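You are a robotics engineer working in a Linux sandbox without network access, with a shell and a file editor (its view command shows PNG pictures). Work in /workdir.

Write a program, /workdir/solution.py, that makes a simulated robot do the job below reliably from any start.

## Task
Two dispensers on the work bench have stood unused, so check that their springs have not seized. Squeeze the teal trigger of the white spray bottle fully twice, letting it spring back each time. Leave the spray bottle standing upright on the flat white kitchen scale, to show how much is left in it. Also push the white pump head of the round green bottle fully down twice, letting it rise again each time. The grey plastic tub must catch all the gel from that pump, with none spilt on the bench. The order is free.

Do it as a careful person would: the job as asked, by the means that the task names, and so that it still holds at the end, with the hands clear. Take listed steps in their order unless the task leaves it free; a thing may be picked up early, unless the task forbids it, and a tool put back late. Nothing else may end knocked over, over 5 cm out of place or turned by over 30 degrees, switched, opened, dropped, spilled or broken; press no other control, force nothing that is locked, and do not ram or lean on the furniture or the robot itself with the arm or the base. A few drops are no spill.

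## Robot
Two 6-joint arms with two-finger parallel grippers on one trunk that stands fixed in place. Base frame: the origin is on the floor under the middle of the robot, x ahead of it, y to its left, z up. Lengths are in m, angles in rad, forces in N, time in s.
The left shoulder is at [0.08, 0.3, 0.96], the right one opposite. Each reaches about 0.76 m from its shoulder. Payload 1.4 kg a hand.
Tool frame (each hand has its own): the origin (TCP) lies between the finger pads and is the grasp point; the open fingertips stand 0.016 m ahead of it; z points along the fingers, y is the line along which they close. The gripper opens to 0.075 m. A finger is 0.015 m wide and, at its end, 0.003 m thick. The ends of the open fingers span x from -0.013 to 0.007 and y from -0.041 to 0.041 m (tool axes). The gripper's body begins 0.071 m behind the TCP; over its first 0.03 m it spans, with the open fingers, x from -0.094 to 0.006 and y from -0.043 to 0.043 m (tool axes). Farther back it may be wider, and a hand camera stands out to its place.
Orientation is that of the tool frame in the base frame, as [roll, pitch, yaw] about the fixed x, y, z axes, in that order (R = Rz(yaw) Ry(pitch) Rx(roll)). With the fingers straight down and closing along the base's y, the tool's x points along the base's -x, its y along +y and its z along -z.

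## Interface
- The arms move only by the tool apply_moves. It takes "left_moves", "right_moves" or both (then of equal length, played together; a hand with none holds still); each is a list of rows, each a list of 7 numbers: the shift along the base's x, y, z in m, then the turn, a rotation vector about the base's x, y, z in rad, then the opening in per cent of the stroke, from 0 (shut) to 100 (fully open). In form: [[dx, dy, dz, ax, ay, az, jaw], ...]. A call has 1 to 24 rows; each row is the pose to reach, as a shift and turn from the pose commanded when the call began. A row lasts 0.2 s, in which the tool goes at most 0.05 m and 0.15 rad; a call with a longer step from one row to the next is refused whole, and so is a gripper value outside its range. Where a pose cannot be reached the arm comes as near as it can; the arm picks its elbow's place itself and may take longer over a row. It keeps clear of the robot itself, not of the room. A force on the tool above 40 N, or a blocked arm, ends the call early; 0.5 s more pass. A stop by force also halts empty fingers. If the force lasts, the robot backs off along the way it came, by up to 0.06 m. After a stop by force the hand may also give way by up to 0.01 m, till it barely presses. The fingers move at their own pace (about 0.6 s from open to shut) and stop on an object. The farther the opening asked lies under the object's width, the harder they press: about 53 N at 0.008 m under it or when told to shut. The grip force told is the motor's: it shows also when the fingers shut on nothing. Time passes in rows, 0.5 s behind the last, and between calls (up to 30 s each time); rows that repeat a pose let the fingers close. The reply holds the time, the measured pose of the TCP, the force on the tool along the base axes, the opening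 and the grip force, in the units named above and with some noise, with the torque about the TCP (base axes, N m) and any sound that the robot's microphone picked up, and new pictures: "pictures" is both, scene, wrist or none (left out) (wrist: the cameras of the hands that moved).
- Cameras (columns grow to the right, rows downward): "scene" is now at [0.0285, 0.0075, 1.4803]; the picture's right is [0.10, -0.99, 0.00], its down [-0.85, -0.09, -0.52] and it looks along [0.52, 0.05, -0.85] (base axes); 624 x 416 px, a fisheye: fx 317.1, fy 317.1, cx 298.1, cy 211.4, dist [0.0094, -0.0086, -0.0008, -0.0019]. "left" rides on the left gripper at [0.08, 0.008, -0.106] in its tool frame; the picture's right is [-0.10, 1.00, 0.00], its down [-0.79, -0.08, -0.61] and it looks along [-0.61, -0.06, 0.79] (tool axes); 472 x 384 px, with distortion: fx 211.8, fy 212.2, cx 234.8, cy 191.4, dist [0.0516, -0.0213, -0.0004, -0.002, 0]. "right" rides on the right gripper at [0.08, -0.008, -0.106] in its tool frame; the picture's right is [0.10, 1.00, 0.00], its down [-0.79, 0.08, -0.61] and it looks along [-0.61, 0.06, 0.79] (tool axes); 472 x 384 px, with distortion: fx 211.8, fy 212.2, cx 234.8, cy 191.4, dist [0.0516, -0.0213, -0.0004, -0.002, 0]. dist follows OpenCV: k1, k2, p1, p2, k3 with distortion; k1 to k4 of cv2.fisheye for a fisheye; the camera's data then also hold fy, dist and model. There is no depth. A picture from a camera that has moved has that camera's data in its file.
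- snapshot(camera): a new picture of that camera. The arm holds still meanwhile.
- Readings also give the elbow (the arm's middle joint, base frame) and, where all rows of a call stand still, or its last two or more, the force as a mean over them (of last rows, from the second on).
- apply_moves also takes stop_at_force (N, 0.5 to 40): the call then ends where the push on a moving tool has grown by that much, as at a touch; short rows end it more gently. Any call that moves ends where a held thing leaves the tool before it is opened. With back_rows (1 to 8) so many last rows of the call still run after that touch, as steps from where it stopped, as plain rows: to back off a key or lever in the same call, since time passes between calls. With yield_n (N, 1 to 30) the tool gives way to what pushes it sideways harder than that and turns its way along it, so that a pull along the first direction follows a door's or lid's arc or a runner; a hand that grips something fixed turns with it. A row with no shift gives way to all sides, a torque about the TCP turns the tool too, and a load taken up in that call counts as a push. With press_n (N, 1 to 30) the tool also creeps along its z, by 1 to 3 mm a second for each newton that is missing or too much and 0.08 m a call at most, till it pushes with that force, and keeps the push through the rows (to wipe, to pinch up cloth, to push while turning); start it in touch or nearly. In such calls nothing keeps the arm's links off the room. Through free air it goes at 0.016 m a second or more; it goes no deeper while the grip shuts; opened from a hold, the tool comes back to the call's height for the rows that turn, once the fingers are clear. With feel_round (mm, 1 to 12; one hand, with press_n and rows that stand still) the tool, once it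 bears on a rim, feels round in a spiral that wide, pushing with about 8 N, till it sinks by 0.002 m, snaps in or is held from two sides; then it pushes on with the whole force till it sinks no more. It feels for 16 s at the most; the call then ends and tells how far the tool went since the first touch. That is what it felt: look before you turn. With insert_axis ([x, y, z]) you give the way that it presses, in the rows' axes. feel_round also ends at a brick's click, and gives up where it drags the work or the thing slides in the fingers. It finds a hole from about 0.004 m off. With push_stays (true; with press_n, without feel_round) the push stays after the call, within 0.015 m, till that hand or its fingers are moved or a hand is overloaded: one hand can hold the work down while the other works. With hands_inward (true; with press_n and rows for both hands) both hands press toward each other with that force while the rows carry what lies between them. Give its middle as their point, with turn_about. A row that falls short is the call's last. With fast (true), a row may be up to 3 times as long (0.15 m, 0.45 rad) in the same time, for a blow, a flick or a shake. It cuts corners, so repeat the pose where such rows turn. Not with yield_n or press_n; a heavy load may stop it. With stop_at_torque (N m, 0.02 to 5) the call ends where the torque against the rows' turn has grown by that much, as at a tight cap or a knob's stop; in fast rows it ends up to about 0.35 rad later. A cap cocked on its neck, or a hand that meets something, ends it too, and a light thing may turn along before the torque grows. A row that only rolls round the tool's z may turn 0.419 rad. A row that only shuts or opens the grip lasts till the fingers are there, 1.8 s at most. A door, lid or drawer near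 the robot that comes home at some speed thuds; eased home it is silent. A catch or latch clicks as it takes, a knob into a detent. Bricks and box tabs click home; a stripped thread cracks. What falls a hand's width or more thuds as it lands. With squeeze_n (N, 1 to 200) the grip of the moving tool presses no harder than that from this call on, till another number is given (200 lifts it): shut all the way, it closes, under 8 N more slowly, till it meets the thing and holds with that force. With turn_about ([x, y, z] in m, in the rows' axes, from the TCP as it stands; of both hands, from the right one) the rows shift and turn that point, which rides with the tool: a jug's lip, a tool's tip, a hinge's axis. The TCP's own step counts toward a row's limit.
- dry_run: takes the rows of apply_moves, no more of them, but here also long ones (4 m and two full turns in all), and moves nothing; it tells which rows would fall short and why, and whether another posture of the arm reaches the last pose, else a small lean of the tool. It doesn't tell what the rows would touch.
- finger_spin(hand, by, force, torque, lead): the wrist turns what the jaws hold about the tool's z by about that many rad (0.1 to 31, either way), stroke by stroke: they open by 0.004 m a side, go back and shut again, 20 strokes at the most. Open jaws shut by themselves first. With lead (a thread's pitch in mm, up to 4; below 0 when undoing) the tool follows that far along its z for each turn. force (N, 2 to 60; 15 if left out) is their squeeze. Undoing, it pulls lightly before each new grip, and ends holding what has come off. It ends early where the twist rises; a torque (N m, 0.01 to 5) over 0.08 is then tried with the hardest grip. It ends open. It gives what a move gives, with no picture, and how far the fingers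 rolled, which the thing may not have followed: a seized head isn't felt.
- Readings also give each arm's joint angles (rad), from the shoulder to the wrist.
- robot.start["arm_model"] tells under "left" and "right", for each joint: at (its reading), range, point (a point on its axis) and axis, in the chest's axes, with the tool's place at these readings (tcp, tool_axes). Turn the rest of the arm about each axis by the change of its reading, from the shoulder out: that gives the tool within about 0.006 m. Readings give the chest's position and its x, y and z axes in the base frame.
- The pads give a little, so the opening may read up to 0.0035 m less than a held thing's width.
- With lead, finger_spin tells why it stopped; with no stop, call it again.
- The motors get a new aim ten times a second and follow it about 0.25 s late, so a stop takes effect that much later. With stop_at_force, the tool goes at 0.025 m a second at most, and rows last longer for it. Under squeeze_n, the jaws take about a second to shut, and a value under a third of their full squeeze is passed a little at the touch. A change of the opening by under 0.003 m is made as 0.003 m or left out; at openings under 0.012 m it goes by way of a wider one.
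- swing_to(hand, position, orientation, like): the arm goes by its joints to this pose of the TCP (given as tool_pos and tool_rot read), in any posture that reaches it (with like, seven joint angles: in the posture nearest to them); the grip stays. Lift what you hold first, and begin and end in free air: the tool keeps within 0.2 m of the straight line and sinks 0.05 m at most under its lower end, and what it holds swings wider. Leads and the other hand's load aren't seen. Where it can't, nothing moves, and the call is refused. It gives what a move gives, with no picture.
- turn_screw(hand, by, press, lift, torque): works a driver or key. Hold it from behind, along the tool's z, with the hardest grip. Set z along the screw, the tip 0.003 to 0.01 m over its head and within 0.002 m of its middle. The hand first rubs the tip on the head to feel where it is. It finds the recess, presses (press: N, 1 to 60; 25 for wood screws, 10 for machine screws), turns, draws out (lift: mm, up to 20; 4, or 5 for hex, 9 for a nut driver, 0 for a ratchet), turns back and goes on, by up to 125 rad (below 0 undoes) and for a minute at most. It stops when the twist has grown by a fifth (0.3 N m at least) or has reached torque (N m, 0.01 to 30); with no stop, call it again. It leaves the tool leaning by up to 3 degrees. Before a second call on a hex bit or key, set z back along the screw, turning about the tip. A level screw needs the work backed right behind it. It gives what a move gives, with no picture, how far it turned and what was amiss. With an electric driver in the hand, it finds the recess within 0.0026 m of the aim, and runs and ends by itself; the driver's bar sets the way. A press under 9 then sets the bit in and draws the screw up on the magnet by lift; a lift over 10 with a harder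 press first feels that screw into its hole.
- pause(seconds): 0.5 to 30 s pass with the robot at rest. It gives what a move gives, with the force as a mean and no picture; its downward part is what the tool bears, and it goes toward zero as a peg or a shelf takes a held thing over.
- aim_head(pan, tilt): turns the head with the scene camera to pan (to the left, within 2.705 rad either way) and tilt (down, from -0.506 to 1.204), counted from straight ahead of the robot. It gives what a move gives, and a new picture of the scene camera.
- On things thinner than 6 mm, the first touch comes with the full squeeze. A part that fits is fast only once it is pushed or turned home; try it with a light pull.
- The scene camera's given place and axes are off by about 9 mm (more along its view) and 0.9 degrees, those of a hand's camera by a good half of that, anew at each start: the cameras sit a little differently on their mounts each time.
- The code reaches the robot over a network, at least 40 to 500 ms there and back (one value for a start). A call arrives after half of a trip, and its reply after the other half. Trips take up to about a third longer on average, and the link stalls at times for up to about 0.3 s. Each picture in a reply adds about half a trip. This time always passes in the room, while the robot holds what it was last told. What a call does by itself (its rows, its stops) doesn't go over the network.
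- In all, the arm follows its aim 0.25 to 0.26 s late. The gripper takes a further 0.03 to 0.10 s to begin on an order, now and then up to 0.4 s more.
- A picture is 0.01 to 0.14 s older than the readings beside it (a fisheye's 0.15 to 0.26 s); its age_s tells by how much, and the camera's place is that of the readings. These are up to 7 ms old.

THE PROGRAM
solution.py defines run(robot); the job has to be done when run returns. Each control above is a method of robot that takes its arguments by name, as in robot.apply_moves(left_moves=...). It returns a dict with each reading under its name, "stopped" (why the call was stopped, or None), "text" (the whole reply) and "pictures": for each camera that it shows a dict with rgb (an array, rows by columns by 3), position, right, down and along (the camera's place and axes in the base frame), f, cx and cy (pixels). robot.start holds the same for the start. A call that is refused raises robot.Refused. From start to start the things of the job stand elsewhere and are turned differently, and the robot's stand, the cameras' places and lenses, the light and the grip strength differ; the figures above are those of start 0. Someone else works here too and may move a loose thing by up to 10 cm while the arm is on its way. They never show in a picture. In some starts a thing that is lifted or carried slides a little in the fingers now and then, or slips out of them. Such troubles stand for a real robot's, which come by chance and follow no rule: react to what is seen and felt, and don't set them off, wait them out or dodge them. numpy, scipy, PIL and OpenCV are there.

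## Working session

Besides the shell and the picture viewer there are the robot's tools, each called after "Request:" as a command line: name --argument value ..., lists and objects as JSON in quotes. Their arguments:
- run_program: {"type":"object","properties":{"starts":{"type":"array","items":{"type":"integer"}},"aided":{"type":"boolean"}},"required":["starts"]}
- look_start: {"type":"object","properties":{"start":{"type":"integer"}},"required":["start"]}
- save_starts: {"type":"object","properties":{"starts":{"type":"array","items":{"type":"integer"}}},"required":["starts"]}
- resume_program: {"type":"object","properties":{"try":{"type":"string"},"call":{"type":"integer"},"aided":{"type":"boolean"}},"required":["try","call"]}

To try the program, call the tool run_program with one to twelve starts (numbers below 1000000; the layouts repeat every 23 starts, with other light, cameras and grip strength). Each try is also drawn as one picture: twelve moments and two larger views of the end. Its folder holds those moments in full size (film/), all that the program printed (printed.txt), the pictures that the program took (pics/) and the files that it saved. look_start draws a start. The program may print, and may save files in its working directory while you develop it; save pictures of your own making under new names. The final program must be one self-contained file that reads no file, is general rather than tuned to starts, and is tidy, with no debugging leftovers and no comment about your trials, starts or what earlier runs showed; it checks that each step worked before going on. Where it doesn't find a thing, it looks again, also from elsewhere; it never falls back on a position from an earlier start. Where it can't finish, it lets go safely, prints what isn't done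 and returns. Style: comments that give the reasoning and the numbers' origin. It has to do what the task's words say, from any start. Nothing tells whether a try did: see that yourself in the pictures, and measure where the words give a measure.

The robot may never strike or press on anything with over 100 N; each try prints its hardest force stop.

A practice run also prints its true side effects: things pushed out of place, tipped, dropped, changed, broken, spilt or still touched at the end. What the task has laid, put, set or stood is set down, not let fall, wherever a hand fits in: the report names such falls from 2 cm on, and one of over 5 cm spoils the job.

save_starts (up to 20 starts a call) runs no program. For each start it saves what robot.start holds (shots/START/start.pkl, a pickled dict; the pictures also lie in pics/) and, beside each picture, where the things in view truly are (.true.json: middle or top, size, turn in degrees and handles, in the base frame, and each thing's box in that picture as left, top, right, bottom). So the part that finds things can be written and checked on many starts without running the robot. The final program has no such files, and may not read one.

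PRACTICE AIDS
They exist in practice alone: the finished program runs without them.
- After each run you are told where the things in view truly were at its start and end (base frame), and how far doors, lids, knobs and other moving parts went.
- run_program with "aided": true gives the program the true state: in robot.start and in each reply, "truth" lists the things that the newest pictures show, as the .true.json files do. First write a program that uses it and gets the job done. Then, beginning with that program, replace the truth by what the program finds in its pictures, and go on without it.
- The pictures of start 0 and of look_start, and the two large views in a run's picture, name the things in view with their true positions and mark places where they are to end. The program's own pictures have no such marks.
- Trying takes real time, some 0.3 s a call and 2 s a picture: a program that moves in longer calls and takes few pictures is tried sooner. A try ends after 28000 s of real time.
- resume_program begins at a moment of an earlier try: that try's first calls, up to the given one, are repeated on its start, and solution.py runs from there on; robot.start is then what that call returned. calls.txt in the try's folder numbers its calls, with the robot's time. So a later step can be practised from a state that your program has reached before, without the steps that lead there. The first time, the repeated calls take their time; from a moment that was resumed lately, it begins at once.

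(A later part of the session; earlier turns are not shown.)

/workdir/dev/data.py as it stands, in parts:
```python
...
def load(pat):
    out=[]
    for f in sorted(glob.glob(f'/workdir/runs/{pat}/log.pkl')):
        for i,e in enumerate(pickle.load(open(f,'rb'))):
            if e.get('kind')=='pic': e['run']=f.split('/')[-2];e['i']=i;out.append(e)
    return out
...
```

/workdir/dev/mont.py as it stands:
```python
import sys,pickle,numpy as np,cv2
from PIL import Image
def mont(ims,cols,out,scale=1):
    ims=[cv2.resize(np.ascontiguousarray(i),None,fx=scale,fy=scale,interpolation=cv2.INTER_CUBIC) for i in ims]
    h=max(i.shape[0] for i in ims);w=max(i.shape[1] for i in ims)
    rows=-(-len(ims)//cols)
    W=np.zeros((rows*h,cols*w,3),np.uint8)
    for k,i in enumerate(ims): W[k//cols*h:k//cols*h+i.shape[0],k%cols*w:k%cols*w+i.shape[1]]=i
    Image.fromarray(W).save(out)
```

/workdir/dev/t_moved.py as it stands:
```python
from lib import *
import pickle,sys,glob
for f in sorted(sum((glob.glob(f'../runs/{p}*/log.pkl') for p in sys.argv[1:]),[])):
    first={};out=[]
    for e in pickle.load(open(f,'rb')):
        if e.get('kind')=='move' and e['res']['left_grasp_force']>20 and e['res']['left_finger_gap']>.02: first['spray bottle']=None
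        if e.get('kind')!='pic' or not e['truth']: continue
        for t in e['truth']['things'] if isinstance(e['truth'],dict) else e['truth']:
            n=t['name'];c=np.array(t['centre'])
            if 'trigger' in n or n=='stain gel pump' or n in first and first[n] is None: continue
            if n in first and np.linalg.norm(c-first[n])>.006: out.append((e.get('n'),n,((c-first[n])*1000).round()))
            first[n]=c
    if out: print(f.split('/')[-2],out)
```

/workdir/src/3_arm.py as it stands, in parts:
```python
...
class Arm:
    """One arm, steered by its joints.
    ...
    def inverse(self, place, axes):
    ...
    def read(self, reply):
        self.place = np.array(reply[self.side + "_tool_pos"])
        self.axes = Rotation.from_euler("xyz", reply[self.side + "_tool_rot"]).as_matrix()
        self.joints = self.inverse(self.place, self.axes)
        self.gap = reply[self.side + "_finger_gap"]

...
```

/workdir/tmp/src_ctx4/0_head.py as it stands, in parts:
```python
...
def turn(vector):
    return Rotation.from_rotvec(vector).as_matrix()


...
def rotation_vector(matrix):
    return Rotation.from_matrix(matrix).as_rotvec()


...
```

```bash
cd /workdir/dev && sed -i "s/n=t\['name'\];c=np.array(t\['centre'\])/n=t['name']\n            if 'centre' not in t: continue\n            c=np.array(t['centre'])/" t_moved.py && python t_moved.py 01 02 2>&1 | cut -c1-260; cd ..; python sum.py 023 024 025 026 | grep -E "^0|pump [0-9]|stopped" | cut -c1-200
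```

```text
Traceback (most recent call last):
  File "/workdir/dev/t_moved.py", line 6, in <module>
    if e.get('kind')=='move' and e['res']['left_grasp_force']>20 and e['res']['left_finger_gap']>.02: first['spray bottle']=None
                                 ~^^^^^^^
KeyError: 'res'
023_start26 calls 122 low {'pump': 0.86, 'spray': 0.38} | done
  pump 0.97/1.00@136 0.96/1.00@154 | 0.97/1.00@135 0.95/1.00@153 |
023_start29 calls 178 low {'pump': 0.83, 'spray': 0.44} | done
  pump 0.92/0.95@135 0.95/1.00@154 0.94/1.00@155 | 0.90/0.93@134 0.95/1.00@154 0.94/1.00@158 |
024_start30 calls 111 low {'pump': 0.77, 'spray': 0.6} | done
  pump 0.98/1.00@141 0.99/1.00@149 | 0.97/0.99@135 0.98/1.00@153 |
024_start31 calls 118 low {'pump': 0.86, 'spray': 0.72} | done
  pump 0.83/0.86@136 0.95/0.99@151 0.96/1.00@155 0.95/1.00@156 | 0.84/0.87@134 0.96/1.00@152 0.95/1.00@153 |
024_start32 calls 116 low {'pump': 0.81, 'spray': 0.71} | done
  pump 0.97/1.00@132 0.97/1.00@155 | 0.98/1.00@132 |
024_start33 calls 112 low {'pump': 0.82, 'spray': 0.55} | done
  pump 0.95/1.00@128 0.94/1.00@150 | 0.94/1.00@129 0.93/1.00@152 |
024_start34 calls 118 low {'pump': 0.87, 'spray': 0.64} | done
  pump 0.97/1.00@140 0.96/1.00@157 | 0.97/1.00@136 0.96/1.00@156 |
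024_start35 calls 125 low {'pump': 0.9, 'spray': 0.64} | done
  pump 0.96/1.00@134 0.95/1.00@150 | 0.96/1.00@133 0.95/1.00@155 |
025_start46 calls 134 low {'pump': 0.87, 'spray': 0.52} | done
  pump 0.81/0.85@142 0.87/0.93@149 0.91/0.97@151 0.90/0.97@155 0.97/1.00@158 0.98/1.00@165 | 0.76/0.79@131 0.87/0.92@149 0.90/0.95@150 0.96/0.98@155 0.96/0.99@158 |
025_start47 calls 118 low {'pump': 0.89, 'spray': 0.56} | done
  pump 0.87/0.88@128 0.98/1.00@151 | 0.89/0.92@130 0.97/1.00@154 0.96/1.00@158 |
025_start48 calls 164 low {'pump': 0.89, 'spray': 0.63} | done
  pump 0.96/1.00@131 0.98/1.00@147 0.99/1.00@153 | 0.96/1.00@132 0.99/1.00@149 |
025_start49 calls 107 low {'pump': 0.81, 'spray': 0.62} | done
  pump 0.95/1.00@135 0.99/1.00@153 | 0.96/1.00@138 0.93/1.00@149 |
025_start50 calls 170 low {'pump': 0.77, 'spray': 0.6} | done
  pump 0.89/0.92@136 0.96/1.00@154 0.96/1.00@161 | 0.86/0.89@136 0.96/0.99@153 0.94/1.00@154 |
025_start51 calls scale low {'pump': 0.81, 'spray': 0.61} | not done: the spray bottle was not seen on the scale
  pump 0.98/1.00@127 0.94/1.00@148 | 0.97/1.00@138 0.94/1.00@144 |
025_start52 calls 135 low {'pump': 0.89, 'spray': 0.57} | done
  pump 0.98/1.00@138 0.96/1.00@154 | 0.97/1.00@132 0.96/1.00@149 |
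025_start53 calls 114 low {'pump': 0.84, 'spray': 0.59} | done
  pump 0.97/1.00@135 0.96/1.00@154 | 0.97/1.00@133 0.96/1.00@153 |
026_start51 calls 143 low {'pump': 0.87, 'spray': 0.61} | done
  pump 0.96/1.00@142 0.96/1.00@151 | 0.97/1.00@134 0.94/1.00@150 |
026_start54 calls 129 low {'pump': 0.88, 'spray': 0.69} | done
  pump 0.80/0.83@134 0.92/0.97@154 0.98/1.00@154 | 0.81/0.85@133 0.90/0.96@151 0.93/1.00@156 0.98/1.00@155
   !! 48 65.5 SETBACK in pump the right arm was stopped: stopped in row 2 (right hand): the force on the tool passed its limit at 40 N (the readings are from after the stop); the commanded pose is now
026_start55 calls 126 low {'pump': 0.81, 'spray': 0.62} | done
  pump 0.81/0.87@135 0.96/1.00@151 0.95/1.00@152 | 0.83/0.85@131 0.96/1.00@155 0.95/1.00@154 |
026_start56 calls 123 low {'pump': 0.85, 'spray': 0.52} | done
  pump 0.93/1.00@128 1.00/1.00@152 | 0.93/1.00@130 0.99/1.00@152 |
026_start57 calls 169 low {'pump': 0.86, 'spray': 0.49} | done
  pump 0.87/0.90@143 0.93/0.98@154 0.95/1.00@155 | 0.96/1.00@133
   !! 44 59.4 SETBACK in pump the right arm was stopped: stopped in row 3 (right hand): the arm was blocked (hand on something outside); the commanded pose is now the measured one []
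   !! 84 110.5 SETBACK in pump the right arm was stopped: stopped in row 4 (right hand): the arm was blocked (hand on something outside); the commanded pose is now the measured one []
026_start58 calls 136 low {'pump': 0.89, 'spray': 0.63} | done
  pump 0.97/1.00@132 0.95/1.00@152 | 0.96/1.00@132 0.95/1.00@156 |
026_start69 calls 144 low {'pump': 0.84, 'spray': 0.53} | done
  pump 0.78/0.82@137 0.88/0.92@155 0.89/0.95@157 0.89/0.96@155 0.97/0.99@164 1.00/1.00@169 | 0.76/0.78@128 0.85/0.91@150 0.89/0.95@152 0.89/0.96@154 0.93/1.00@159 1.00/1.00@165 |
026_start70 calls 156 low {'pump': 0.85, 'spray': 0.56} | done
  pump 0.98/1.00@130 0.98/1.00@151 | 0.97/1.00@127 0.96/1.00@152 |
```

```bash
cd /workdir/dev && sed -i "s/if e.get('kind')=='move' and e\['res'\]/if e.get('kind')=='move' and 'res' in e and e['res']/" t_moved.py && python t_moved.py 01 02 2>&1 | cut -c1-260; cd ..; cat > dev/t_p.py <<'E'
import pickle,sys,numpy as np
np.set_printoptions(precision=3,suppress=True,linewidth=200)
L=pickle.load(open(f'/workdir/runs/{sys.argv[1]}/log.pkl','rb'))
for e in L:
    if e['kind']=='move' and int(sys.argv[2])<=e['n']<=int(sys.argv[3]):
        r=e['res'];print(e['n'],len(e['rows']),np.array(e['rows'][-1]),'F',r['right_ft_force'],'p',r['right_tool_pos'],'q',r['right_joint angles'][1:5],(r['stopped'] or '')[:60])
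E
python dev/t_p.py 026_start57 36 52;python dev/t_p.py 026_start57 80 88; python dev/t_p.py 026_start54 40 52
```

```text
010_start0 [(None, 'soap end', array([-30.,  70.,   4.])), (None, 'soap end', array([ 30., -70.,  -4.])), (None, 'soap end', array([-30.,  70.,   4.])), (None, 'soap end', array([ 30., -70.,  -4.])), (None, 'soap end', array([-30.,  70.,   4.])), (None, 'soap 
010_start1 [(None, 'soap end', array([-30.,  70.,   4.])), (None, 'soap end', array([ 30., -70.,  -4.])), (None, 'soap end', array([-30.,  70.,   4.])), (None, 'soap end', array([ 30., -70.,  -4.])), (None, 'soap end', array([-30.,  70.,   4.])), (None, 'soap 
011_start0 [(None, 'soap end', array([ 30., -70.,  -4.])), (None, 'soap end', array([-30.,  70.,   4.])), (None, 'soap end', array([ 30., -70.,  -4.])), (None, 'soap end', array([-30.,  70.,   4.])), (None, 'soap end', array([ 30., -70.,  -4.])), (None, 'soap 
011_start1 [(None, 'soap end', array([-30.,  70.,   4.])), (None, 'soap end', array([ 30., -70.,  -4.])), (None, 'soap end', array([-30.,  70.,   4.])), (None, 'soap end', array([ 30., -70.,  -4.])), (None, 'soap end', array([-30.,  70.,   4.])), (None, 'soap 
012_start1 [(None, 'soap end', array([-30.,  70.,   4.])), (None, 'soap end', array([ 30., -70.,  -4.])), (None, 'soap end', array([-30.,  70.,   4.]))]
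013_start1 [(None, 'soap end', array([-30.,  70.,   4.])), (None, 'soap end', array([ 30., -70.,  -4.])), (None, 'soap end', array([-30.,  70.,   4.])), (None, 'soap end', array([ 30., -70.,  -4.])), (None, 'soap end', array([-30.,  70.,   4.])), (None, 'soap 
013_start4 [(None, 'soap end', array([-30.,  70.,   4.])), (None, 'soap end', array([ 30., -70.,  -4.])), (None, 'soap end', array([-30.,  70.,   4.])), (None, 'soap end', array([ 30., -70.,  -4.])), (None, 'soap end', array([-30.,  70.,   4.])), (None, 'soap 
013_start5 [(None, 'soap end', array([-30.,  70.,   4.])), (None, 'soap end', array([ 30., -70.,  -4.])), (None, 'soap end', array([-30.,  70.,   4.])), (None, 'soap end', array([ 30., -70.,  -4.])), (None, 'soap end', array([-30.,  70.,   4.])), (None, 'soap 
013_start9 [(None, 'soap end', array([-30.,  70.,   4.])), (None, 'soap end', array([ 30., -70.,  -4.])), (None, 'soap end', array([-30.,  70.,   4.])), (None, 'soap end', array([ 30., -70.,  -4.])), (None, 'soap end', array([-30.,  70.,   4.])), (None, 'soap 
016_start1 [(252, 'dosing cup', array([  0., 130.,   0.]))]
021_start1 [(80, 'dosing cup', array([  0., 130.,   0.])), (93, 'dosing cup', array([   0., -130.,    0.])), (105, 'dosing cup', array([  0., 130.,   0.])), (107, 'dosing cup', array([   0., -130.,    0.])), (107, 'dosing cup', array([  0., 130.,   0.])), (110
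021_start23 [(73, 'dosing cup', array([  0., 130.,   0.])), (82, 'dosing cup', array([   0., -130.,    0.])), (82, 'dosing cup', array([  0., 130.,   0.])), (85, 'dosing cup', array([   0., -130.,    0.])), (85, 'dosing cup', array([  0., 130.,   0.])), (87, '
022_start24 [(76, 'dosing cup', array([  0., 130.,   0.])), (88, 'dosing cup', array([   0., -130.,    0.])), (95, 'dosing cup', array([  0., 130.,   0.])), (98, 'dosing cup', array([   0., -130.,    0.])), (98, 'dosing cup', array([  0., 130.,   0.])), (101, 
022_start25 [(40, 'dosing cup', array([  0., 130.,   0.])), (43, 'dosing cup', array([   0., -130.,    0.])), (61, 'soap end', array([ 30., -70.,  -4.])), (64, 'soap end', array([-30.,  70.,   4.])), (64, 'soap end', array([ 30., -70.,  -4.])), (73, 'soap end'
022_start26 [(12, 'soap end', array([ 30., -70.,  -4.])), (12, 'soap end', array([-30.,  70.,   4.])), (14, 'soap end', array([ 30., -70.,  -4.])), (14, 'soap end', array([-30.,  70.,   4.])), (15, 'soap end', array([ 30., -70.,  -4.])), (15, 'soap end', array
022_start27 [(68, 'dosing cup', array([  0., 130.,   0.])), (81, 'dosing cup', array([   0., -130.,    0.])), (90, 'dosing cup', array([  0., 130.,   0.])), (93, 'dosing cup', array([   0., -130.,    0.])), (93, 'dosing cup', array([  0., 130.,   0.])), (96, '
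022_start28 [(65, 'dosing cup', array([  0., 130.,   0.])), (69, 'dosing cup', array([   0., -130.,    0.])), (69, 'dosing cup', array([  0., 130.,   0.])), (82, 'dosing cup', array([   0., -130.,    0.])), (91, 'dosing cup', array([  0., 130.,   0.])), (93, '
022_start29 [(82, 'dosing cup', array([  0., 130.,   0.])), (92, 'dosing cup', array([   0., -130.,    0.])), (94, 'dosing cup', array([  0., 130.,   0.])), (96, 'dosing cup', array([   0., -130.,    0.])), (96, 'dosing cup', array([  0., 130.,   0.])), (99, '
023_start26 [(12, 'soap end', array([ 30., -70.,  -4.])), (12, 'soap end', array([-30.,  70.,   4.])), (14, 'soap end', array([ 30., -70.,  -4.])), (14, 'soap end', array([-30.,  70.,   4.])), (17, 'soap end', array([ 30., -70.,  -4.])), (17, 'soap end', array
023_start29 [(91, 'dosing cup', array([  0., 130.,   0.])), (92, 'dosing cup', array([   0., -130.,    0.])), (92, 'dosing cup', array([  0., 130.,   0.])), (94, 'dosing cup', array([   0., -130.,    0.])), (94, 'dosing cup', array([  0., 130.,   0.])), (95, '
024_start30 [(68, 'dosing cup', array([  0., 130.,   0.])), (72, 'dosing cup', array([   0., -130.,    0.])), (72, 'dosing cup', array([  0., 130.,   0.])), (85, 'dosing cup', array([   0., -130.,    0.])), (94, 'dosing cup', array([  0., 130.,   0.])), (96, '
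024_start31 [(79, 'soap end', array([ 30., -70.,  -4.])), (81, 'soap end', array([-30.,  70.,   4.])), (81, 'soap end', array([ 30., -70.,  -4.])), (83, 'soap end', array([-30.,  70.,   4.])), (83, 'soap end', array([ 30., -70.,  -4.])), (83, 'dosing cup', arr
024_start32 [(71, 'dosing cup', array([  0., 130.,   0.])), (73, 'dosing cup', array([   0., -130.,    0.])), (73, 'dosing cup', array([  0., 130.,   0.])), (85, 'dosing cup', array([   0., -130.,    0.])), (94, 'dosing cup', array([  0., 130.,   0.])), (96, '
024_start33 [(68, 'soap end', array([ 30., -70.,  -4.])), (70, 'soap end', array([-30.,  70.,   4.])), (70, 'soap end', array([ 30., -70.,  -4.])), (72, 'soap end', array([-30.,  70.,   4.])), (72, 'soap end', array([ 30., -70.,  -4.])), (74, 'soap end', array
024_start35 [(74, 'soap end', array([ 30., -70.,  -4.])), (78, 'soap end', array([-30.,  70.,   4.])), (78, 'soap end', array([ 30., -70.,  -4.])), (80, 'soap end', array([-30.,  70.,   4.])), (80, 'soap end', array([ 30., -70.,  -4.])), (82, 'soap end', array
025_start46 [(94, 'dosing cup', array([  0., 130.,   0.])), (103, 'dosing cup', array([   0., -130.,    0.])), (106, 'dosing cup', array([  0., 130.,   0.])), (109, 'dosing cup', array([   0., -130.,    0.])), (109, 'dosing cup', array([  0., 130.,   0.])), (1
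025_start47 [(81, 'dosing cup', array([  0., 130.,   0.])), (93, 'dosing cup', array([   0., -130.,    0.])), (102, 'dosing cup', array([  0., 130.,   0.])), (105, 'dosing cup', array([   0., -130.,    0.])), (105, 'dosing cup', array([  0., 130.,   0.])), (10
025_start48 [(50, 'dosing cup', array([  0., 130.,   0.])), (53, 'dosing cup', array([   0., -130.,    0.])), (53, 'dosing cup', array([  0., 130.,   0.])), (56, 'dosing cup', array([   0., -130.,    0.])), (70, 'soap end', array([ 30., -70.,  -4.])), (72, 'so
025_start49 [(65, 'dosing cup', array([  0., 130.,   0.])), (67, 'dosing cup', array([   0., -130.,    0.])), (67, 'dosing cup', array([  0., 130.,   0.])), (80, 'dosing cup', array([   0., -130.,    0.])), (88, 'dosing cup', array([  0., 130.,   0.])), (90, '
025_start50 [(132, 'dosing cup', array([  0., 130.,   0.])), (144, 'dosing cup', array([   0., -130.,    0.])), (153, 'dosing cup', array([  0., 130.,   0.])), (155, 'dosing cup', array([   0., -130.,    0.])), (155, 'dosing cup', array([  0., 130.,   0.])), (
025_start51 [(71, 'soap end', array([ 30., -70.,  -4.])), (73, 'soap end', array([-30.,  70.,   4.])), (73, 'soap end', array([ 30., -70.,  -4.])), (77, 'soap end', array([-30.,  70.,   4.])), (77, 'soap end', array([ 30., -70.,  -4.])), (79, 'soap end', array
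025_start52 [(88, 'dosing cup', array([  0., 130.,   0.])), (98, 'dosing cup', array([   0., -130.,    0.])), (98, 'dosing cup', array([  0., 130.,   0.])), (101, 'dosing cup', array([   0., -130.,    0.])), (101, 'dosing cup', array([  0., 130.,   0.])), (103
025_start53 [(73, 'dosing cup', array([  0., 130.,   0.])), (86, 'dosing cup', array([   0., -130.,    0.])), (93, 'dosing cup', array([  0., 130.,   0.])), (95, 'dosing cup', array([   0., -130.,    0.])), (95, 'dosing cup', array([  0., 130.,   0.])), (97, '
026_start51 [(82, 'soap end', array([ 30., -70.,  -4.])), (86, 'soap end', array([-30.,  70.,   4.])), (86, 'soap end', array([ 30., -70.,  -4.])), (88, 'soap end', array([-30.,  70.,   4.])), (88, 'soap end', array([ 30., -70.,  -4.])), (88, 'dosing cup', arr
026_start54 [(110, 'dosing cup', array([  0., 130.,   0.]))]
026_start55 [(81, 'dosing cup', array([  0., 130.,   0.])), (83, 'dosing cup', array([   0., -130.,    0.])), (83, 'dosing cup', array([  0., 130.,   0.])), (96, 'dosing cup', array([   0., -130.,    0.])), (107, 'dosing cup', array([  0., 130.,   0.])), (109,
026_start56 [(82, 'dosing cup', array([  0., 130.,   0.])), (92, 'dosing cup', array([   0., -130.,    0.])), (92, 'dosing cup', array([  0., 130.,   0.])), (94, 'dosing cup', array([   0., -130.,    0.])), (94, 'dosing cup', array([  0., 130.,   0.])), (97, '
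026_start57 [(123, 'dosing cup', array([  0., 130.,   0.])), (134, 'dosing cup', array([   0., -130.,    0.])), (137, 'dosing cup', array([  0., 130.,   0.])), (140, 'dosing cup', array([   0., -130.,    0.])), (140, 'dosing cup', array([  0., 130.,   0.])), (
026_start58 [(81, 'dosing cup', array([  0., 130.,   0.])), (83, 'dosing cup', array([   0., -130.,    0.])), (83, 'dosing cup', array([  0., 130.,   0.])), (96, 'dosing cup', array([   0., -130.,    0.])), (109, 'dosing cup', array([  0., 130.,   0.])), (112,
026_start69 [(99, 'dosing cup', array([  0., 130.,   0.])), (110, 'dosing cup', array([   0., -130.,    0.])), (113, 'dosing cup', array([  0., 130.,   0.])), (116, 'dosing cup', array([   0., -130.,    0.])), (116, 'dosing cup', array([  0., 130.,   0.])), (1
026_start70 [(116, 'dosing cup', array([  0., 130.,   0.])), (128, 'dosing cup', array([   0., -130.,    0.])), (136, 'dosing cup', array([  0., 130.,   0.])), (139, 'dosing cup', array([   0., -130.,    0.])), (139, 'dosing cup', array([  0., 130.,   0.])), (
36 8 [ 0.    -0.001 -0.106 -0.031  0.162 -0.044  0.   ] F [3.2, -0.2, 13.5] p [0.6281, -0.154, 1.0414] q [0.932, 0.0, 1.056, -0.143] 
38 5 [-0.006 -0.001 -0.056 -0.028  0.117 -0.026  0.   ] F [-3.1, 0.6, 20.1] p [0.6281, -0.1542, 1.0348] q [0.932, 0.0, 1.079, -0.161] 
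40 3 [-0.002 -0.    -0.012 -0.007  0.027 -0.005  0.   ] F [-3.6, 0.6, 22.0] p [0.6275, -0.154, 1.0314] q [0.934, 0.0, 1.093, -0.183] 
42 3 [ 0.  0.  0.  0.  0.  0. 12.] F [-2.4, 0.4, 22.6] p [0.6275, -0.1536, 1.0363] q [0.932, 0.0, 1.077, -0.168] 
44 3 [ 0.  0.  0.  0.  0.  0. 24.] F [1.3, -0.8, 2.5] p [0.6253, -0.1539, 1.059] q [0.908, 0.0, 1.072, -0.232] stopped in row 3 (right hand): the arm was blocked (hand on 
45 1 [ 0.  0.  0.  0.  0.  0. 24.] F [-1.2, 0.2, 1.6] p [0.6255, -0.1538, 1.0586] q [0.908, 0.0, 1.07, -0.227] 
46 2 [-0.012 -0.03   0.047 -0.002 -0.008  0.002 24.   ] F [2.0, 0.6, -3.1] p [0.6195, -0.1817, 1.0707] q [0.873, 0.0, 1.031, -0.003] 
47 20 [-0.254 -0.146  0.039 -1.443 -0.628 -0.578 24.   ] F [2.2, 0.0, 3.8] p [0.3646, -0.3288, 1.1305] q [-0.604, 0.0, 2.046, 0.552] 
48 2 [-0.004 -0.001 -0.001 -0.042  0.089  0.048 24.   ] F [-1.3, 1.6, -5.8] p [0.3583, -0.3307, 1.124] q [-0.555, 0.0, 1.97, 0.679] 
51 19 [ 0.261  0.15  -0.003  1.44   0.593  0.536  0.   ] F [-7.0, 0.3, -0.9] p [0.618, -0.1817, 1.1286] q [0.913, 0.0, 0.728, 0.237] 
52 1 [ 0.004  0.001 -0.002  0.009  0.01  -0.025  0.   ] F [6.4, -1.0, 1.3] p [0.6222, -0.1817, 1.1234] q [0.911, 0.0, 0.775, 0.143] 
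80 8 [ 0.004 -0.001 -0.109 -0.032  0.175 -0.048  0.   ] F [-1.5, -0.5, 12.1] p [0.6288, -0.1547, 1.0426] q [0.93, 0.0, 1.047, -0.115] 
82 6 [-0.008 -0.001 -0.075 -0.039  0.159 -0.034  0.   ] F [-4.6, -0.1, 21.8] p [0.6284, -0.1544, 1.0324] q [0.939, 0.0, 1.065, -0.124] 
84 4 [-0.005 -0.    -0.021 -0.014  0.049 -0.008  0.   ] F [1.6, -0.2, 4.0] p [0.6263, -0.1552, 1.0489] q [0.925, 0.0, 1.061, -0.195] stopped in row 4 (right hand): the arm was blocked (hand on 
85 1 [0. 0. 0. 0. 0. 0. 0.] F [-1.4, 0.8, 1.7] p [0.6265, -0.1549, 1.0482] q [0.925, 0.0, 1.061, -0.185] 
86 2 [-0.012 -0.03   0.047 -0.001 -0.003 -0.001  0.   ] F [-3.7, 2.2, -2.9] p [0.62, -0.1823, 1.0595] q [0.89, 0.0, 1.023, 0.049] 
87 18 [-0.263 -0.149  0.068 -1.501 -0.665 -0.419  0.   ] F [1.4, 1.3, 1.2] p [0.3559, -0.3326, 1.1475] q [-0.538, 0.0, 1.876, 0.74] 
88 1 [ 0.004  0.003 -0.017  0.027 -0.005 -0.027  0.   ] F [1.6, -2.5, 3.9] p [0.3564, -0.3313, 1.1265] q [-0.562, 0.0, 1.967, 0.682] 
40 5 [-0.01  -0.001 -0.057 -0.027  0.14  -0.021  0.   ] F [-2.6, 0.1, 21.5] p [0.5634, -0.1429, 1.0341] q [0.663, 0.0, 1.56, -0.433] 
42 4 [-0.006 -0.    -0.021 -0.012  0.056 -0.007  0.   ] F [-2.5, -0.8, 24.6] p [0.5627, -0.143, 1.0287] q [0.67, 0.0, 1.564, -0.421] 
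44 3 [ 0.  0.  0.  0.  0.  0. 12.] F [-2.9, 0.2, 24.5] p [0.5631, -0.1426, 1.0315] q [0.665, 0.0, 1.567, -0.442] 
46 3 [ 0.  0.  0.  0.  0.  0. 24.] F [-0.2, 0.8, 25.7] p [0.5634, -0.1428, 1.0338] q [0.665, 0.0, 1.559, -0.438] 
48 7 [ 0.013  0.004  0.182  0.066 -0.372  0.064  0.   ] F [-0.2, 0.9, 4.9] p [0.5611, -0.1431, 1.0486] q [0.649, 0.0, 1.557, -0.492] stopped in row 2 (right hand): the force on the tool passed 
49 1 [0. 0. 0. 0. 0. 0. 0.] F [-0.9, -0.1, 3.6] p [0.5612, -0.143, 1.0487] q [0.649, 0.0, 1.557, -0.492] 
50 2 [-0.011 -0.03   0.046 -0.001 -0.012  0.003  0.   ] F [3.7, 1.1, -2.1] p [0.554, -0.1737, 1.0625] q [0.59, 0.0, 1.532, -0.246] 
51 18 [-0.197 -0.158  0.065 -1.398 -0.538 -0.539  0.   ] F [3.0, 3.1, 3.1] p [0.3584, -0.3312, 1.1459] q [-0.524, 0.0, 1.868, 0.744] 
52 1 [ 0.001  0.001 -0.016  0.021 -0.016 -0.03   0.   ] F [2.9, -0.8, 5.3] p [0.3564, -0.3329, 1.1271] q [-0.567, 0.0, 1.974, 0.672] 
```

```bash
cd /workdir/dev && sed -i "s/if 'centre' not in t: continue/if 'centre' not in t or n not in('spray bottle','stain gel pump bottle','kitchen scale','drip tub'): continue/" t_moved.py && python t_moved.py 01 02 2>&1 | cut -c1-260; cat > t_lag2.py <<'E'
import pickle,sys,glob
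from lib import *
exec(open('/workdir/src/3_arm.py').read())
np.set_printoptions(precision=3,suppress=True,linewidth=200)
def mk():
    a=Arm.__new__(Arm);a.side='right';a.outward=-1;a.shoulder=np.array([.06,-.3,.96]);return a
for d in sorted(sum((glob.glob(f'/workdir/runs/{p}*') for p in sys.argv[1:]),[])):
    L=pickle.load(open(d+'/log.pkl','rb'));a=mk();cmd=None;T=open(d+'/trace.txt').read()
    resets={int(l.split()[0]) for l in T.split('\n') if 'forget right' in l};out=[]
    for e in L:
        if e['kind']!='move': continue
        r=e['res'];p=np.array(r['right_tool_pos']);R=Rotation.from_euler('xyz',r['right_tool_rot']).as_matrix()
        if cmd is None: cmd=p,R;last=p;continue
        if np.linalg.norm(p-last)<.0004 and abs(r['right_ft_force'][2])<10: continue
        last=p;row=np.array(e['rows'][-1]);cmd=cmd[0]+row[:3],turn(row[3:6])@cmd[1]
        lag=a.inverse(*cmd)-a.inverse(p,R)
        if lag[1]>.1 and lag[1]<.3 or r['stopped']: out.append((e['n'],lag,row[6],r['right_ft_force'][2],r['stopped']))
        if e['n'] in resets: cmd=p,R
        if e['n']>90: break
    print(d[-11:])
    for o in out: print('  ',o[0],o[1],o[2],o[3],'STOP' if o[4] else '')
E
python t_lag2.py 026_start57 026_start69 026_start54 025_start46
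```

```text
010_start1 [(None, 'stain gel pump bottle', array([-6., -1.,  0.]))]
025_start46
   17 [-0.001  0.142  0.088  0.201 -0.048 -0.087] 0.0 23.7 
   19 [-0.002  0.149  0.103  0.201 -0.056 -0.093] 0.0 24.6 
   21 [-0.002  0.151  0.105  0.212 -0.057 -0.096] 12.0 26.0 
   23 [-0.002  0.155  0.101  0.233 -0.056 -0.112] 24.0 25.1 
   25 [-0.002  0.158  0.109  0.23  -0.059 -0.111] 36.0 26.1 
   27 [-0.002  0.165  0.102  0.254 -0.055 -0.126] 48.0 27.4 
   38 [-0.002  0.131  0.087  0.174 -0.056 -0.076] 0.0 21.0 
   40 [-0.003  0.149  0.101  0.206 -0.069 -0.097] 0.0 24.3 
   42 [-0.003  0.15   0.1    0.222 -0.069 -0.104] 12.0 25.1 
   44 [-0.003  0.155  0.097  0.23  -0.065 -0.114] 24.0 24.4 
   46 [-0.003  0.158  0.106  0.228 -0.07  -0.117] 36.0 26.6 
026_start54
   27 [-0.001  0.133  0.088  0.161 -0.067 -0.086] 0.0 22.1 
   29 [-0.002  0.153  0.089  0.214 -0.078 -0.11 ] 0.0 24.0 
   31 [-0.002  0.153  0.092  0.221 -0.079 -0.117] 12.0 24.6 
   40 [-0.001  0.132  0.083  0.166 -0.084 -0.082] 0.0 21.5 
   42 [-0.001  0.15   0.098  0.181 -0.101 -0.09 ] 0.0 24.6 
   44 [-0.002  0.155  0.094  0.198 -0.096 -0.097] 12.0 24.5 
   46 [-0.002  0.154  0.102  0.2   -0.102 -0.096] 24.0 25.7 
   48 [ 0.002 -0.062 -0.075  0.191 -0.034 -0.015] 0.0 4.9 STOP
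026_start57
   38 [-0.001  0.143  0.088  0.148 -0.08  -0.083] 0.0 20.1 
   40 [-0.001  0.154  0.086  0.176 -0.092 -0.093] 0.0 22.0 
   42 [-0.002  0.155  0.099  0.17  -0.096 -0.098] 12.0 22.6 
   44 [-0.001  0.181  0.104  0.231 -0.109 -0.137] 24.0 2.5 STOP
   82 [ 0.002  0.135  0.103  0.149 -0.1   -0.085] 0.0 21.8 
   84 [ 0.004  0.172  0.121  0.246 -0.14  -0.135] 0.0 4.0 STOP
026_start69
   28 [-0.001  0.14   0.084  0.191 -0.057 -0.08 ] 0.0 21.4 
   30 [-0.001  0.159  0.089  0.228 -0.066 -0.096] 0.0 24.5 
   32 [-0.001  0.16   0.092  0.238 -0.066 -0.104] 12.0 24.0 
   34 [-0.001  0.159  0.095  0.241 -0.068 -0.105] 24.0 26.3 
   36 [-0.001  0.168  0.088  0.256 -0.06  -0.117] 36.0 25.9 
   38 [-0.002  0.173  0.092  0.255 -0.06  -0.121] 48.0 27.2 
   46 [ 0.001  0.131  0.09   0.169 -0.076 -0.075] 0.0 21.8 
   48 [ 0.001  0.154  0.102  0.208 -0.09  -0.09 ] 0.0 24.3 
   50 [ 0.001  0.156  0.103  0.216 -0.086 -0.097] 12.0 24.4 
   52 [ 0.001  0.158  0.11   0.213 -0.092 -0.099] 24.0 25.7 
   54 [ 0.001  0.163  0.112  0.221 -0.091 -0.104] 36.0 26.8 
   56 [ 0.001  0.169  0.107  0.245 -0.09  -0.12 ] 48.0 26.7 
```

```bash
cd /workdir/dev && cat > t_lag3.py <<'E'
import pickle,sys,glob
from lib import *
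exec(open('/workdir/src/3_arm.py').read())
np.set_printoptions(precision=3,suppress=True,linewidth=200)
def mk():
    a=Arm.__new__(Arm);a.side='right';a.outward=-1;a.shoulder=np.array([.06,-.3,.96]);return a
for d in sorted(sum((glob.glob(f'/workdir/runs/{p}*') for p in sys.argv[1:]),[])):
    try: L=pickle.load(open(d+'/log.pkl','rb'))
    except Exception: continue
    a=mk();cmd=None;out=[];free=[]
    calls={int(l.split()[0].strip(':.')):l for l in open(d+'/calls.txt') if l.split() and l.split()[0].strip(':.').isdigit()}
    for e in L:
        if e['kind']!='move' or 'res' not in e: continue
        r=e['res'];p=np.array(r['right_tool_pos']);R=Rotation.from_euler('xyz',r['right_tool_rot']).as_matrix()
        if cmd is None: cmd=p,R;prev=p,R
        if 'right_moves' not in calls.get(e['n'],''): continue
        row=np.array(e['rows'][-1]);cmd=cmd[0]+row[:3],turn(row[3:6])@cmd[1]
        at=prev if r['stopped'] else (p,R)
        lag=a.inverse(*cmd)-a.inverse(*at)
        o=(e['n'],lag,row[6],'cart %.3f rot %.3f'%(np.linalg.norm(cmd[0]-at[0]),np.linalg.norm(rotation_vector(cmd[1]@at[1].T))),'x %.2f'%p[0],'F',r['right_ft_force'][2],(r['stopped'] or '')[:60])
        prev=p,R
        if r['stopped']: out.append(o);break
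        if lag[1]>.1: out.append(o)
        else: free.append(lag)
    if out:
        ok=[o for o in out if not o[-1]]
        print(d[-11:],'free',np.median(free,0)[1:4],*max(ok,key=lambda o:o[1][1]) if ok else '')
        if out[-1][-1]: print('      STOP',*out[-1])
E
head -5 ../runs/026_start57/calls.txt; python t_lag3.py 02
```

```text
1 1.4 s apply_moves
2 2.2 s apply_moves
3 2.4 s snapshot
4 6.6 s apply_moves
5 7.4 s apply_moves
```

```bash
cd /workdir/dev && python - <<'E'
s=open('t_lag3.py').read()
s=s.replace("if cmd is None: cmd=p,R;prev=p,R\n        if 'right_moves' not in calls.get(e['n'],''): continue",
"pl=np.array(r['left_tool_pos'])\n        if cmd is None: cmd=p,R;prev=p,R;pl0=pl;continue\n        moved=np.linalg.norm(pl-pl0)>.0006;pl0=pl\n        if moved: continue")
open('t_lag3.py','w').write(s)
E
python t_lag3.py 02
```

```text
/021_start1 free [ 0.025  0.353 -0.208] 40 [ 0.002  0.615 -0.288  0.394  0.102 -0.332] 40.0 cart 0.265 rot 0.420 x 0.59 F 27.3 
021_start23 free [-0.012 -0.002 -0.002] 39 [ 0.005  0.173  0.107  0.243 -0.081 -0.12 ] 40.0 cart 0.145 rot 0.421 x 0.56 F 28.4 
022_start24 free [-0.011 -0.002  0.002] 29 [-0.002  0.161  0.111  0.199 -0.035 -0.092] 24.0 cart 0.138 rot 0.388 x 0.59 F 25.2 
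022_start25 free [-0.007 -0.003  0.006] 17 [-0.001  0.134  0.084  0.177 -0.085 -0.095] 0.0 cart 0.107 rot 0.321 x 0.52 F 24.3 
022_start26 free [-0.01   0.006 -0.001] 20 [ 0.003  0.152  0.091  0.191 -0.079 -0.104] 0.0 cart 0.128 rot 0.350 x 0.57 F 24.8 
022_start27 free [-0.008 -0.001  0.006] 36 [-0.001  0.157  0.097  0.18  -0.09  -0.111] 0.0 cart 0.140 rot 0.346 x 0.63 F 23.9 
022_start28 free [-0.001 -0.002  0.002] 23 [ 0.005  0.149  0.099  0.172 -0.098 -0.108] 0.0 cart 0.125 rot 0.334 x 0.57 F 24.5 
023_start26 free [-0.006 -0.001  0.006] 23 [ 0.003  0.154  0.099  0.194 -0.076 -0.105] 0.0 cart 0.132 rot 0.361 x 0.57 F 25.5 
024_start30 free [-0.005  0.001  0.007] 33 [ 0.001  0.153  0.098  0.181 -0.09  -0.094] 0.0 cart 0.131 rot 0.356 x 0.57 F 24.5 
024_start31 free [ 0.042  0.341 -0.196] 26 [-0.002  0.59  -0.239  0.335  0.07  -0.334] 24.0 cart 0.251 rot 0.388 x 0.57 F 25.7 
024_start32 free [-0.006 -0.008  0.006] 22 [ 0.002  0.155  0.086  0.191 -0.07  -0.091] 0.0 cart 0.129 rot 0.355 x 0.61 F 22.3 
024_start34 free [-0.005  0.001  0.004] 21 [ 0.001  0.157  0.084  0.17  -0.075 -0.093] 0.0 cart 0.135 rot 0.334 x 0.63 F 22.5 
024_start35 free [-0.007 -0.007  0.008] 33 [-0.     0.155  0.097  0.19  -0.083 -0.1  ] 0.0 cart 0.126 rot 0.360 x 0.56 F 25.7 
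025_start46 free [ 0.031  0.353 -0.205] 27 [-0.005  0.601 -0.195  0.285  0.113 -0.287] 48.0 cart 0.258 rot 0.436 x 0.56 F 27.4 
025_start47 free [-0.012 -0.001  0.002] 38 [ 0.002  0.157  0.108  0.189 -0.038 -0.092] 12.0 cart 0.134 rot 0.370 x 0.59 F 24.7 
025_start48 free [-0.003 -0.007  0.007] 24 [-0.     0.153  0.115  0.192 -0.129 -0.116] 12.0 cart 0.129 rot 0.377 x 0.52 F 28.8 
025_start49 free [-0.003 -0.004  0.006] 19 [ 0.003  0.153  0.1    0.201 -0.098 -0.108] 0.0 cart 0.133 rot 0.370 x 0.57 F 25.6 
025_start50 free [-0.004 -0.001  0.002] 21 [ 0.002  0.161  0.1    0.181 -0.081 -0.1  ] 12.0 cart 0.143 rot 0.361 x 0.63 F 24.2 
025_start51 free [0.003 0.001 0.   ] 22 [ 0.004  0.148  0.099  0.187 -0.099 -0.107] 0.0 cart 0.126 rot 0.350 x 0.57 F 25.2 
025_start52 free [ 0.001 -0.001  0.006] 24 [ 0.002  0.154  0.099  0.162 -0.097 -0.091] 0.0 cart 0.131 rot 0.346 x 0.57 F 24.5 
025_start53 free [ 0.046  0.34  -0.194] 33 [-0.006  0.611 -0.29   0.316  0.089 -0.28 ] 0.0 cart 0.253 rot 0.388 x 0.57 F 24.9 
026_start51 free [-0.002  0.001  0.002] 25 [ 0.004  0.151  0.089  0.2   -0.081 -0.106] 0.0 cart 0.125 rot 0.353 x 0.57 F 24.4 
026_start54 free [-0.008  0.001 -0.005] 44 [-0.002  0.155  0.094  0.198 -0.096 -0.097] 12.0 cart 0.130 rot 0.373 x 0.56 F 24.5 
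      STOP 48 [ 0.001 -0.076 -0.08   0.139 -0.014  0.016] 0.0 cart 0.051 rot 0.015 x 0.56 F 4.9 stopped in row 2 (right hand): the force on the tool passed 
026_start55 free [-0.005 -0.001  0.001] 39 [ 0.005  0.155  0.084  0.197 -0.058 -0.087] 0.0 cart 0.128 rot 0.360 x 0.61 F 22.3 
026_start56 free [-0.003  0.001  0.003] 19 [ 0.003  0.153  0.11   0.238 -0.119 -0.131] 0.0 cart 0.133 rot 0.404 x 0.53 F 29.2 
026_start57 free [-0.83   1.147  0.015] 24 [-2.132  0.635  1.099 -3.929  0.82   0.682] 0.0 cart 0.305 rot 1.652 x 0.36 F 2.7 
      STOP 44 [-2.618  0.343  1.569 -4.783 -0.273 -0.127] 24.0 cart 0.622 rot 3.028 x 0.63 F 2.5 stopped in row 3 (right hand): the arm was blocked (hand on 
026_start69 free [-0.009 -0.001 -0.004] 38 [-0.004  0.168  0.091  0.256 -0.053 -0.123] 48.0 cart 0.138 rot 0.408 x 0.56 F 27.2 
026_start70 free [-1.442  0.955  0.69 ] 47 [-1.891  0.521  1.224 -3.666  0.785  0.341] 0.0 cart 0.286 rot 1.663 x 0.36 F 3.0 
```

```bash
cd /workdir && cat > solution.py <<'E'
import numpy as np
def run(robot):
    np.set_printoptions(precision=4,suppress=True,linewidth=200)
    r=robot.pause(seconds=.5);print(r['text'][:1500])
    for i in range(14):
        row=[-0.0006,0,-0.003,-0.0018,0.007,-0.0012,12]
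        r=robot.apply_moves(right_moves=[row]*2)
        print(i,r['right_tool_pos'],r['right_joint angles'],r['right_ft_force'],r['stopped'])
        if r['stopped']: print(r['text']);break
E
```

```text
(no output)
```

Request:
resume_program --try "026_start57" --call 42

```text
start 57: the program ran to its end; ended at 61 s after 3 calls; force stops 0; side effects: dosing stain was pressed out of turn; dosing stain is still touched; picture: runs/027_start57/film.png
truly, at the start (base frame, m): spray bottle trigger middle [0.485, 0.066, 1.085], turned to -0.0 degrees (shut 0.0, open 20.0); spray bottle middle [0.483, 0.103, 0.995], turned 92.0 degrees; kitchen scale pan top [0.598, 0.26, 0.878], turned -90.0 degrees; stain gel pump middle [0.642, -0.15, 1.038], slid to -0.0 (shut 0.0, open 0.013); kitchen scale middle [0.58, 0.26, 0.869], turned -90.0 degrees; drip tub middle [0.62, -0.2, 0.91], turned 90.0 degrees; stain gel pump bottle middle [0.62, -0.15, 0.934], turned 90.0 degrees; sponge middle [0.75, 0.32, 0.876]; face cloth middle [0.58, 0.679, 0.863], its own corners [[0.671, 0.572, 0.863], [0.688, 0.768, 0.863], [0.492, 0.783, 0.863], [0.472, 0.59, 0.864]], 100% lying open
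truly, at the end (base frame, m): spray bottle trigger middle [0.485, 0.066, 1.085], turned to -0.0 degrees (shut 0.0, open 20.0); spray bottle middle [0.483, 0.103, 0.995], turned 92.0 degrees; kitchen scale pan top [0.598, 0.26, 0.878], turned -90.0 degrees; stain gel pump middle [0.642, -0.15, 1.036], slid to 0.0015 (shut 0.0, open 0.013); stain gel pump bottle middle [0.62, -0.15, 0.934], turned 90.0 degrees; drip tub middle [0.62, -0.2, 0.91], turned 90.0 degrees; bobble remover switch middle [0.886, -0.07, 0.977], turned to -0.0 degrees (shut 0.0, open 50.0); bobble remover middle [0.89, -0.07, 0.914], turned -90.0 degrees; kitchen scale middle [0.58, 0.26, 0.869], turned -90.0 degrees; knitted wool mat middle [0.928, -0.228, 0.863], its own corners [[1.019, -0.325, 0.863], [1.011, -0.128, 0.863], [0.842, -0.133, 0.863], [0.85, -0.33, 0.863]], 100% lying open
truly, parts that move: spray bottle trigger turns from 0 (shut) to 20 (open) degrees: -0 at the start, -0 to -0 on the way, -0 at the end; stain gel pump slides from 0 (shut) to 13 (open) mm: -0 at the start, -0 to 13 on the way, 1.5 at the end; bobble remover switch turns from 0 (shut) to 50 (open) degrees: -0 at the start, -0 to -0 on the way, -0 at the end
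clock: 58.1
left_tool_pos: [0.36, 0.3306, 1.1286]
left_tool_rot: [-3.14, 1.07, -3.14]
left_ft_force: [-0.1, 0.8, 0.3]
left_mean force: [-0.31, 0.61, 0.8]
left_torque: [0.0, 0.05, -0.03]
left_finger_gap: 0.0749
left_grasp_force: 0.1
left_joint angles: [-0.173, -0.555, 0.0, 1.965, 0.668, 1.419, -0.084]
left_elbow: [-0.057, 0.2792, 1.1839]
right_tool_pos: [0.6273, -0.1534, 1.0364]
right_tool_rot: [1.656, -0.059, 2.777]
right_ft_force: [-1.7, 0.1, 23.0]
right_mean force: [-2.27, -0.22, 22.5]
right_torque: [-0.36, 0.07, -0.29]
right_finger_gap: 0.008
right_grasp_force: 0.0
right_joint angles: [-0.044, 0.932, 0.0, 1.077, -0.168, 0.326, 1.374]
right_elbow: [0.2921, -0.3099, 1.117]
chest position: [-0.0006, 0.0001, 0.9601]
chest axes: [[1.0, 0.0, 0.0005], [0.0, 1.0, -0.0001], [-0.0005, 0.0001, 1.0]]
head pan, tilt: [0.0, 0.801]
0 [0.6272, -0.1533, 1.0362] [-0.044, 0.932, 0.0, 1.086, -0.19, 0.326, 1.382] [-0.5, -0.1, 23.0] None
1 [0.6254, -0.1539, 1.0557] [-0.045, 0.915, 0.0, 1.068, -0.227, 0.309, 1.405] [1.9, -0.8, 2.5] stopped in row 2 (right hand): the arm was blocked (hand on something outside); the commanded pose is now the measured one
clock: 60.6
left_tool_pos: [0.36, 0.3309, 1.1285]
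left_tool_rot: [-3.14, 1.07, -3.14]
left_ft_force: [0.3, 0.4, 1.3]
left_torque: [0.0, 0.0, -0.02]
left_finger_gap: 0.0749
left_grasp_force: 0.1
left_joint angles: [-0.175, -0.555, 0.0, 1.965, 0.668, 1.419, -0.084]
left_elbow: [-0.057, 0.2792, 1.1839]
right_tool_pos: [0.6254, -0.1539, 1.0557]
right_tool_rot: [1.627, -0.01, 2.791]
right_ft_force: [1.9, -0.8, 2.5]
right_torque: [0.11, -0.07, 0.01]
right_finger_gap: 0.0099
right_grasp_force: 0.0
right_joint angles: [-0.045, 0.915, 0.0, 1.068, -0.227, 0.309, 1.405]
right_elbow: [0.2889, -0.3101, 1.121]
right joints allow a turn about the tool's z of: [0.698, -3.491]
chest position: [-0.0001, -0.0, 0.9601]
chest axes: [[1.0, 0.0001, 0.0], [-0.0001, 1.0, 0.0], [0.0, 0.0, 1.0]]
head pan, tilt: [0.0, 0.801]
stops so far: 1
stopped in row 2 (right hand): the arm was blocked (hand on something outside); the commanded pose is now the measured one
```

```bash
cd /workdir/dev && python - <<'E'
s=open('t_lag3.py').read()
s=s.replace("if cmd is None: cmd=p,R;prev=p,R;pl0=pl;continue\n        moved=np.linalg.norm(pl-pl0)>.0006;pl0=pl\n        if moved: continue",
"if cmd is None: cmd=p,R;prev=p,R;pl0=pl;pr0=p;moved=True;continue\n        dl,dr=np.linalg.norm(pl-pl0),np.linalg.norm(p-pr0);pl0,pr0=pl,p\n        if max(dl,dr)>.004: moved=dl>dr\n        if moved: continue")
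s=s.replace("max(ok,key=lambda o:o[1][1])","max(ok,key=lambda o:o[3])")
open('t_lag3.py','w').write(s)
E
python t_lag3.py 01 02 | cut -c1-200; ls ../runs | tr '\n' ' '
```

```text
/016_start1 free [-0.015  0.001  0.006] 24 [ 0.003  0.168  0.089  0.205 -0.051 -0.106] 0.0 cart 0.137 rot 0.367 x 0.59 F 24.6 
/021_start1 free [-0.013 -0.002  0.004] 40 [ 0.001  0.174  0.114  0.193 -0.052 -0.102] 40.0 cart 0.146 rot 0.388 x 0.59 F 27.3 
021_start23 free [-0.007 -0.004 -0.002] 39 [ 0.005  0.173  0.107  0.243 -0.081 -0.12 ] 40.0 cart 0.145 rot 0.421 x 0.56 F 28.4 
022_start24 free [-0.013 -0.001 -0.   ] 29 [-0.002  0.161  0.111  0.199 -0.035 -0.092] 24.0 cart 0.138 rot 0.388 x 0.59 F 25.2 
022_start25 free [-0.009 -0.009  0.001] 17 [-0.001  0.134  0.084  0.177 -0.085 -0.095] 0.0 cart 0.107 rot 0.321 x 0.52 F 24.3 
022_start26 free [-0.007 -0.001  0.004] 31 [ 0.003  0.151  0.096  0.201 -0.091 -0.106] 0.0 cart 0.131 rot 0.364 x 0.57 F 25.1 
022_start27 free [-0.01   0.     0.006] 36 [-0.001  0.157  0.097  0.18  -0.09  -0.111] 0.0 cart 0.140 rot 0.346 x 0.63 F 23.9 
022_start28 free [-0.004 -0.002  0.001] 36 [ 0.003  0.149  0.093  0.201 -0.096 -0.108] 0.0 cart 0.125 rot 0.357 x 0.57 F 25.0 
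022_start29 free [-0.01   0.002 -0.   ] 28 [ 0.002  0.153  0.107  0.182 -0.125 -0.112] 12.0 cart 0.138 rot 0.364 x 0.58 F 25.1 
023_start26 free [-0.006 -0.003  0.001] 36 [ 0.     0.153  0.101  0.191 -0.085 -0.103] 0.0 cart 0.132 rot 0.362 x 0.57 F 25.4 
023_start29 free [-0.008 -0.003 -0.005] 42 [ 0.001  0.158  0.097  0.182 -0.114 -0.117] 12.0 cart 0.137 rot 0.352 x 0.58 F 25.8 
024_start30 free [-0.005  0.001  0.001] 33 [ 0.001  0.153  0.098  0.181 -0.09  -0.094] 0.0 cart 0.131 rot 0.356 x 0.57 F 24.5 
024_start31 free [-0.004 -0.006  0.007] 26 [ 0.002  0.156  0.095  0.203 -0.091 -0.113] 24.0 cart 0.133 rot 0.363 x 0.57 F 25.7 
024_start32 free [-0.01  -0.006 -0.001] 22 [ 0.002  0.155  0.086  0.191 -0.07  -0.091] 0.0 cart 0.129 rot 0.355 x 0.61 F 22.3 
002_start11 003_start11 004_start11 005_start11 006_start11 007_start11 008_start11 009_start0 009_start1 009_start2 009_start3 010_start0 010_start1 011_start0 011_start1 012_start1 012_start2 013_start1 013_start10 013_start12 013_start4 013_start5 013_start6 013_start7 013_start8 013_start9 015_start0 016_start1 017_start1 018_start1 019_start1 020_start1 021_start1 021_start23 022_start24 022_start25 022_start26 022_start27 022_start28 022_start29 023_start26 023_start29 024_start30 024_start31 024_start32 024_start33 024_start34 024_start35 025_start46 025_start47 025_start48 025_start49 025_start50 025_start51 025_start52 025_start53 026_start51 026_start54 026_start55 026_start56 026_start57 026_start58 026_start69 026_start70 027_start57 
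numpy/_core/fromnumeric.py:3860: RuntimeWarning: Mean of empty slice.
  return _methods._mean(a, axis=axis, dtype=dtype,
numpy/_core/_methods.py:144: RuntimeWarning: invalid value encountered in scalar divide
  ret = ret.dtype.type(ret / rcount)
Traceback (most recent call last):
  File "/workdir/dev/t_lag3.py", line 30, in <module>
    print(d[-11:],'free',np.median(free,0)[1:4],*max(ok,key=lambda o:o[3]) if ok else '')
                         ~~~~~~~~~~~~~~~~~^^^^^
IndexError: invalid index to scalar variable.
```

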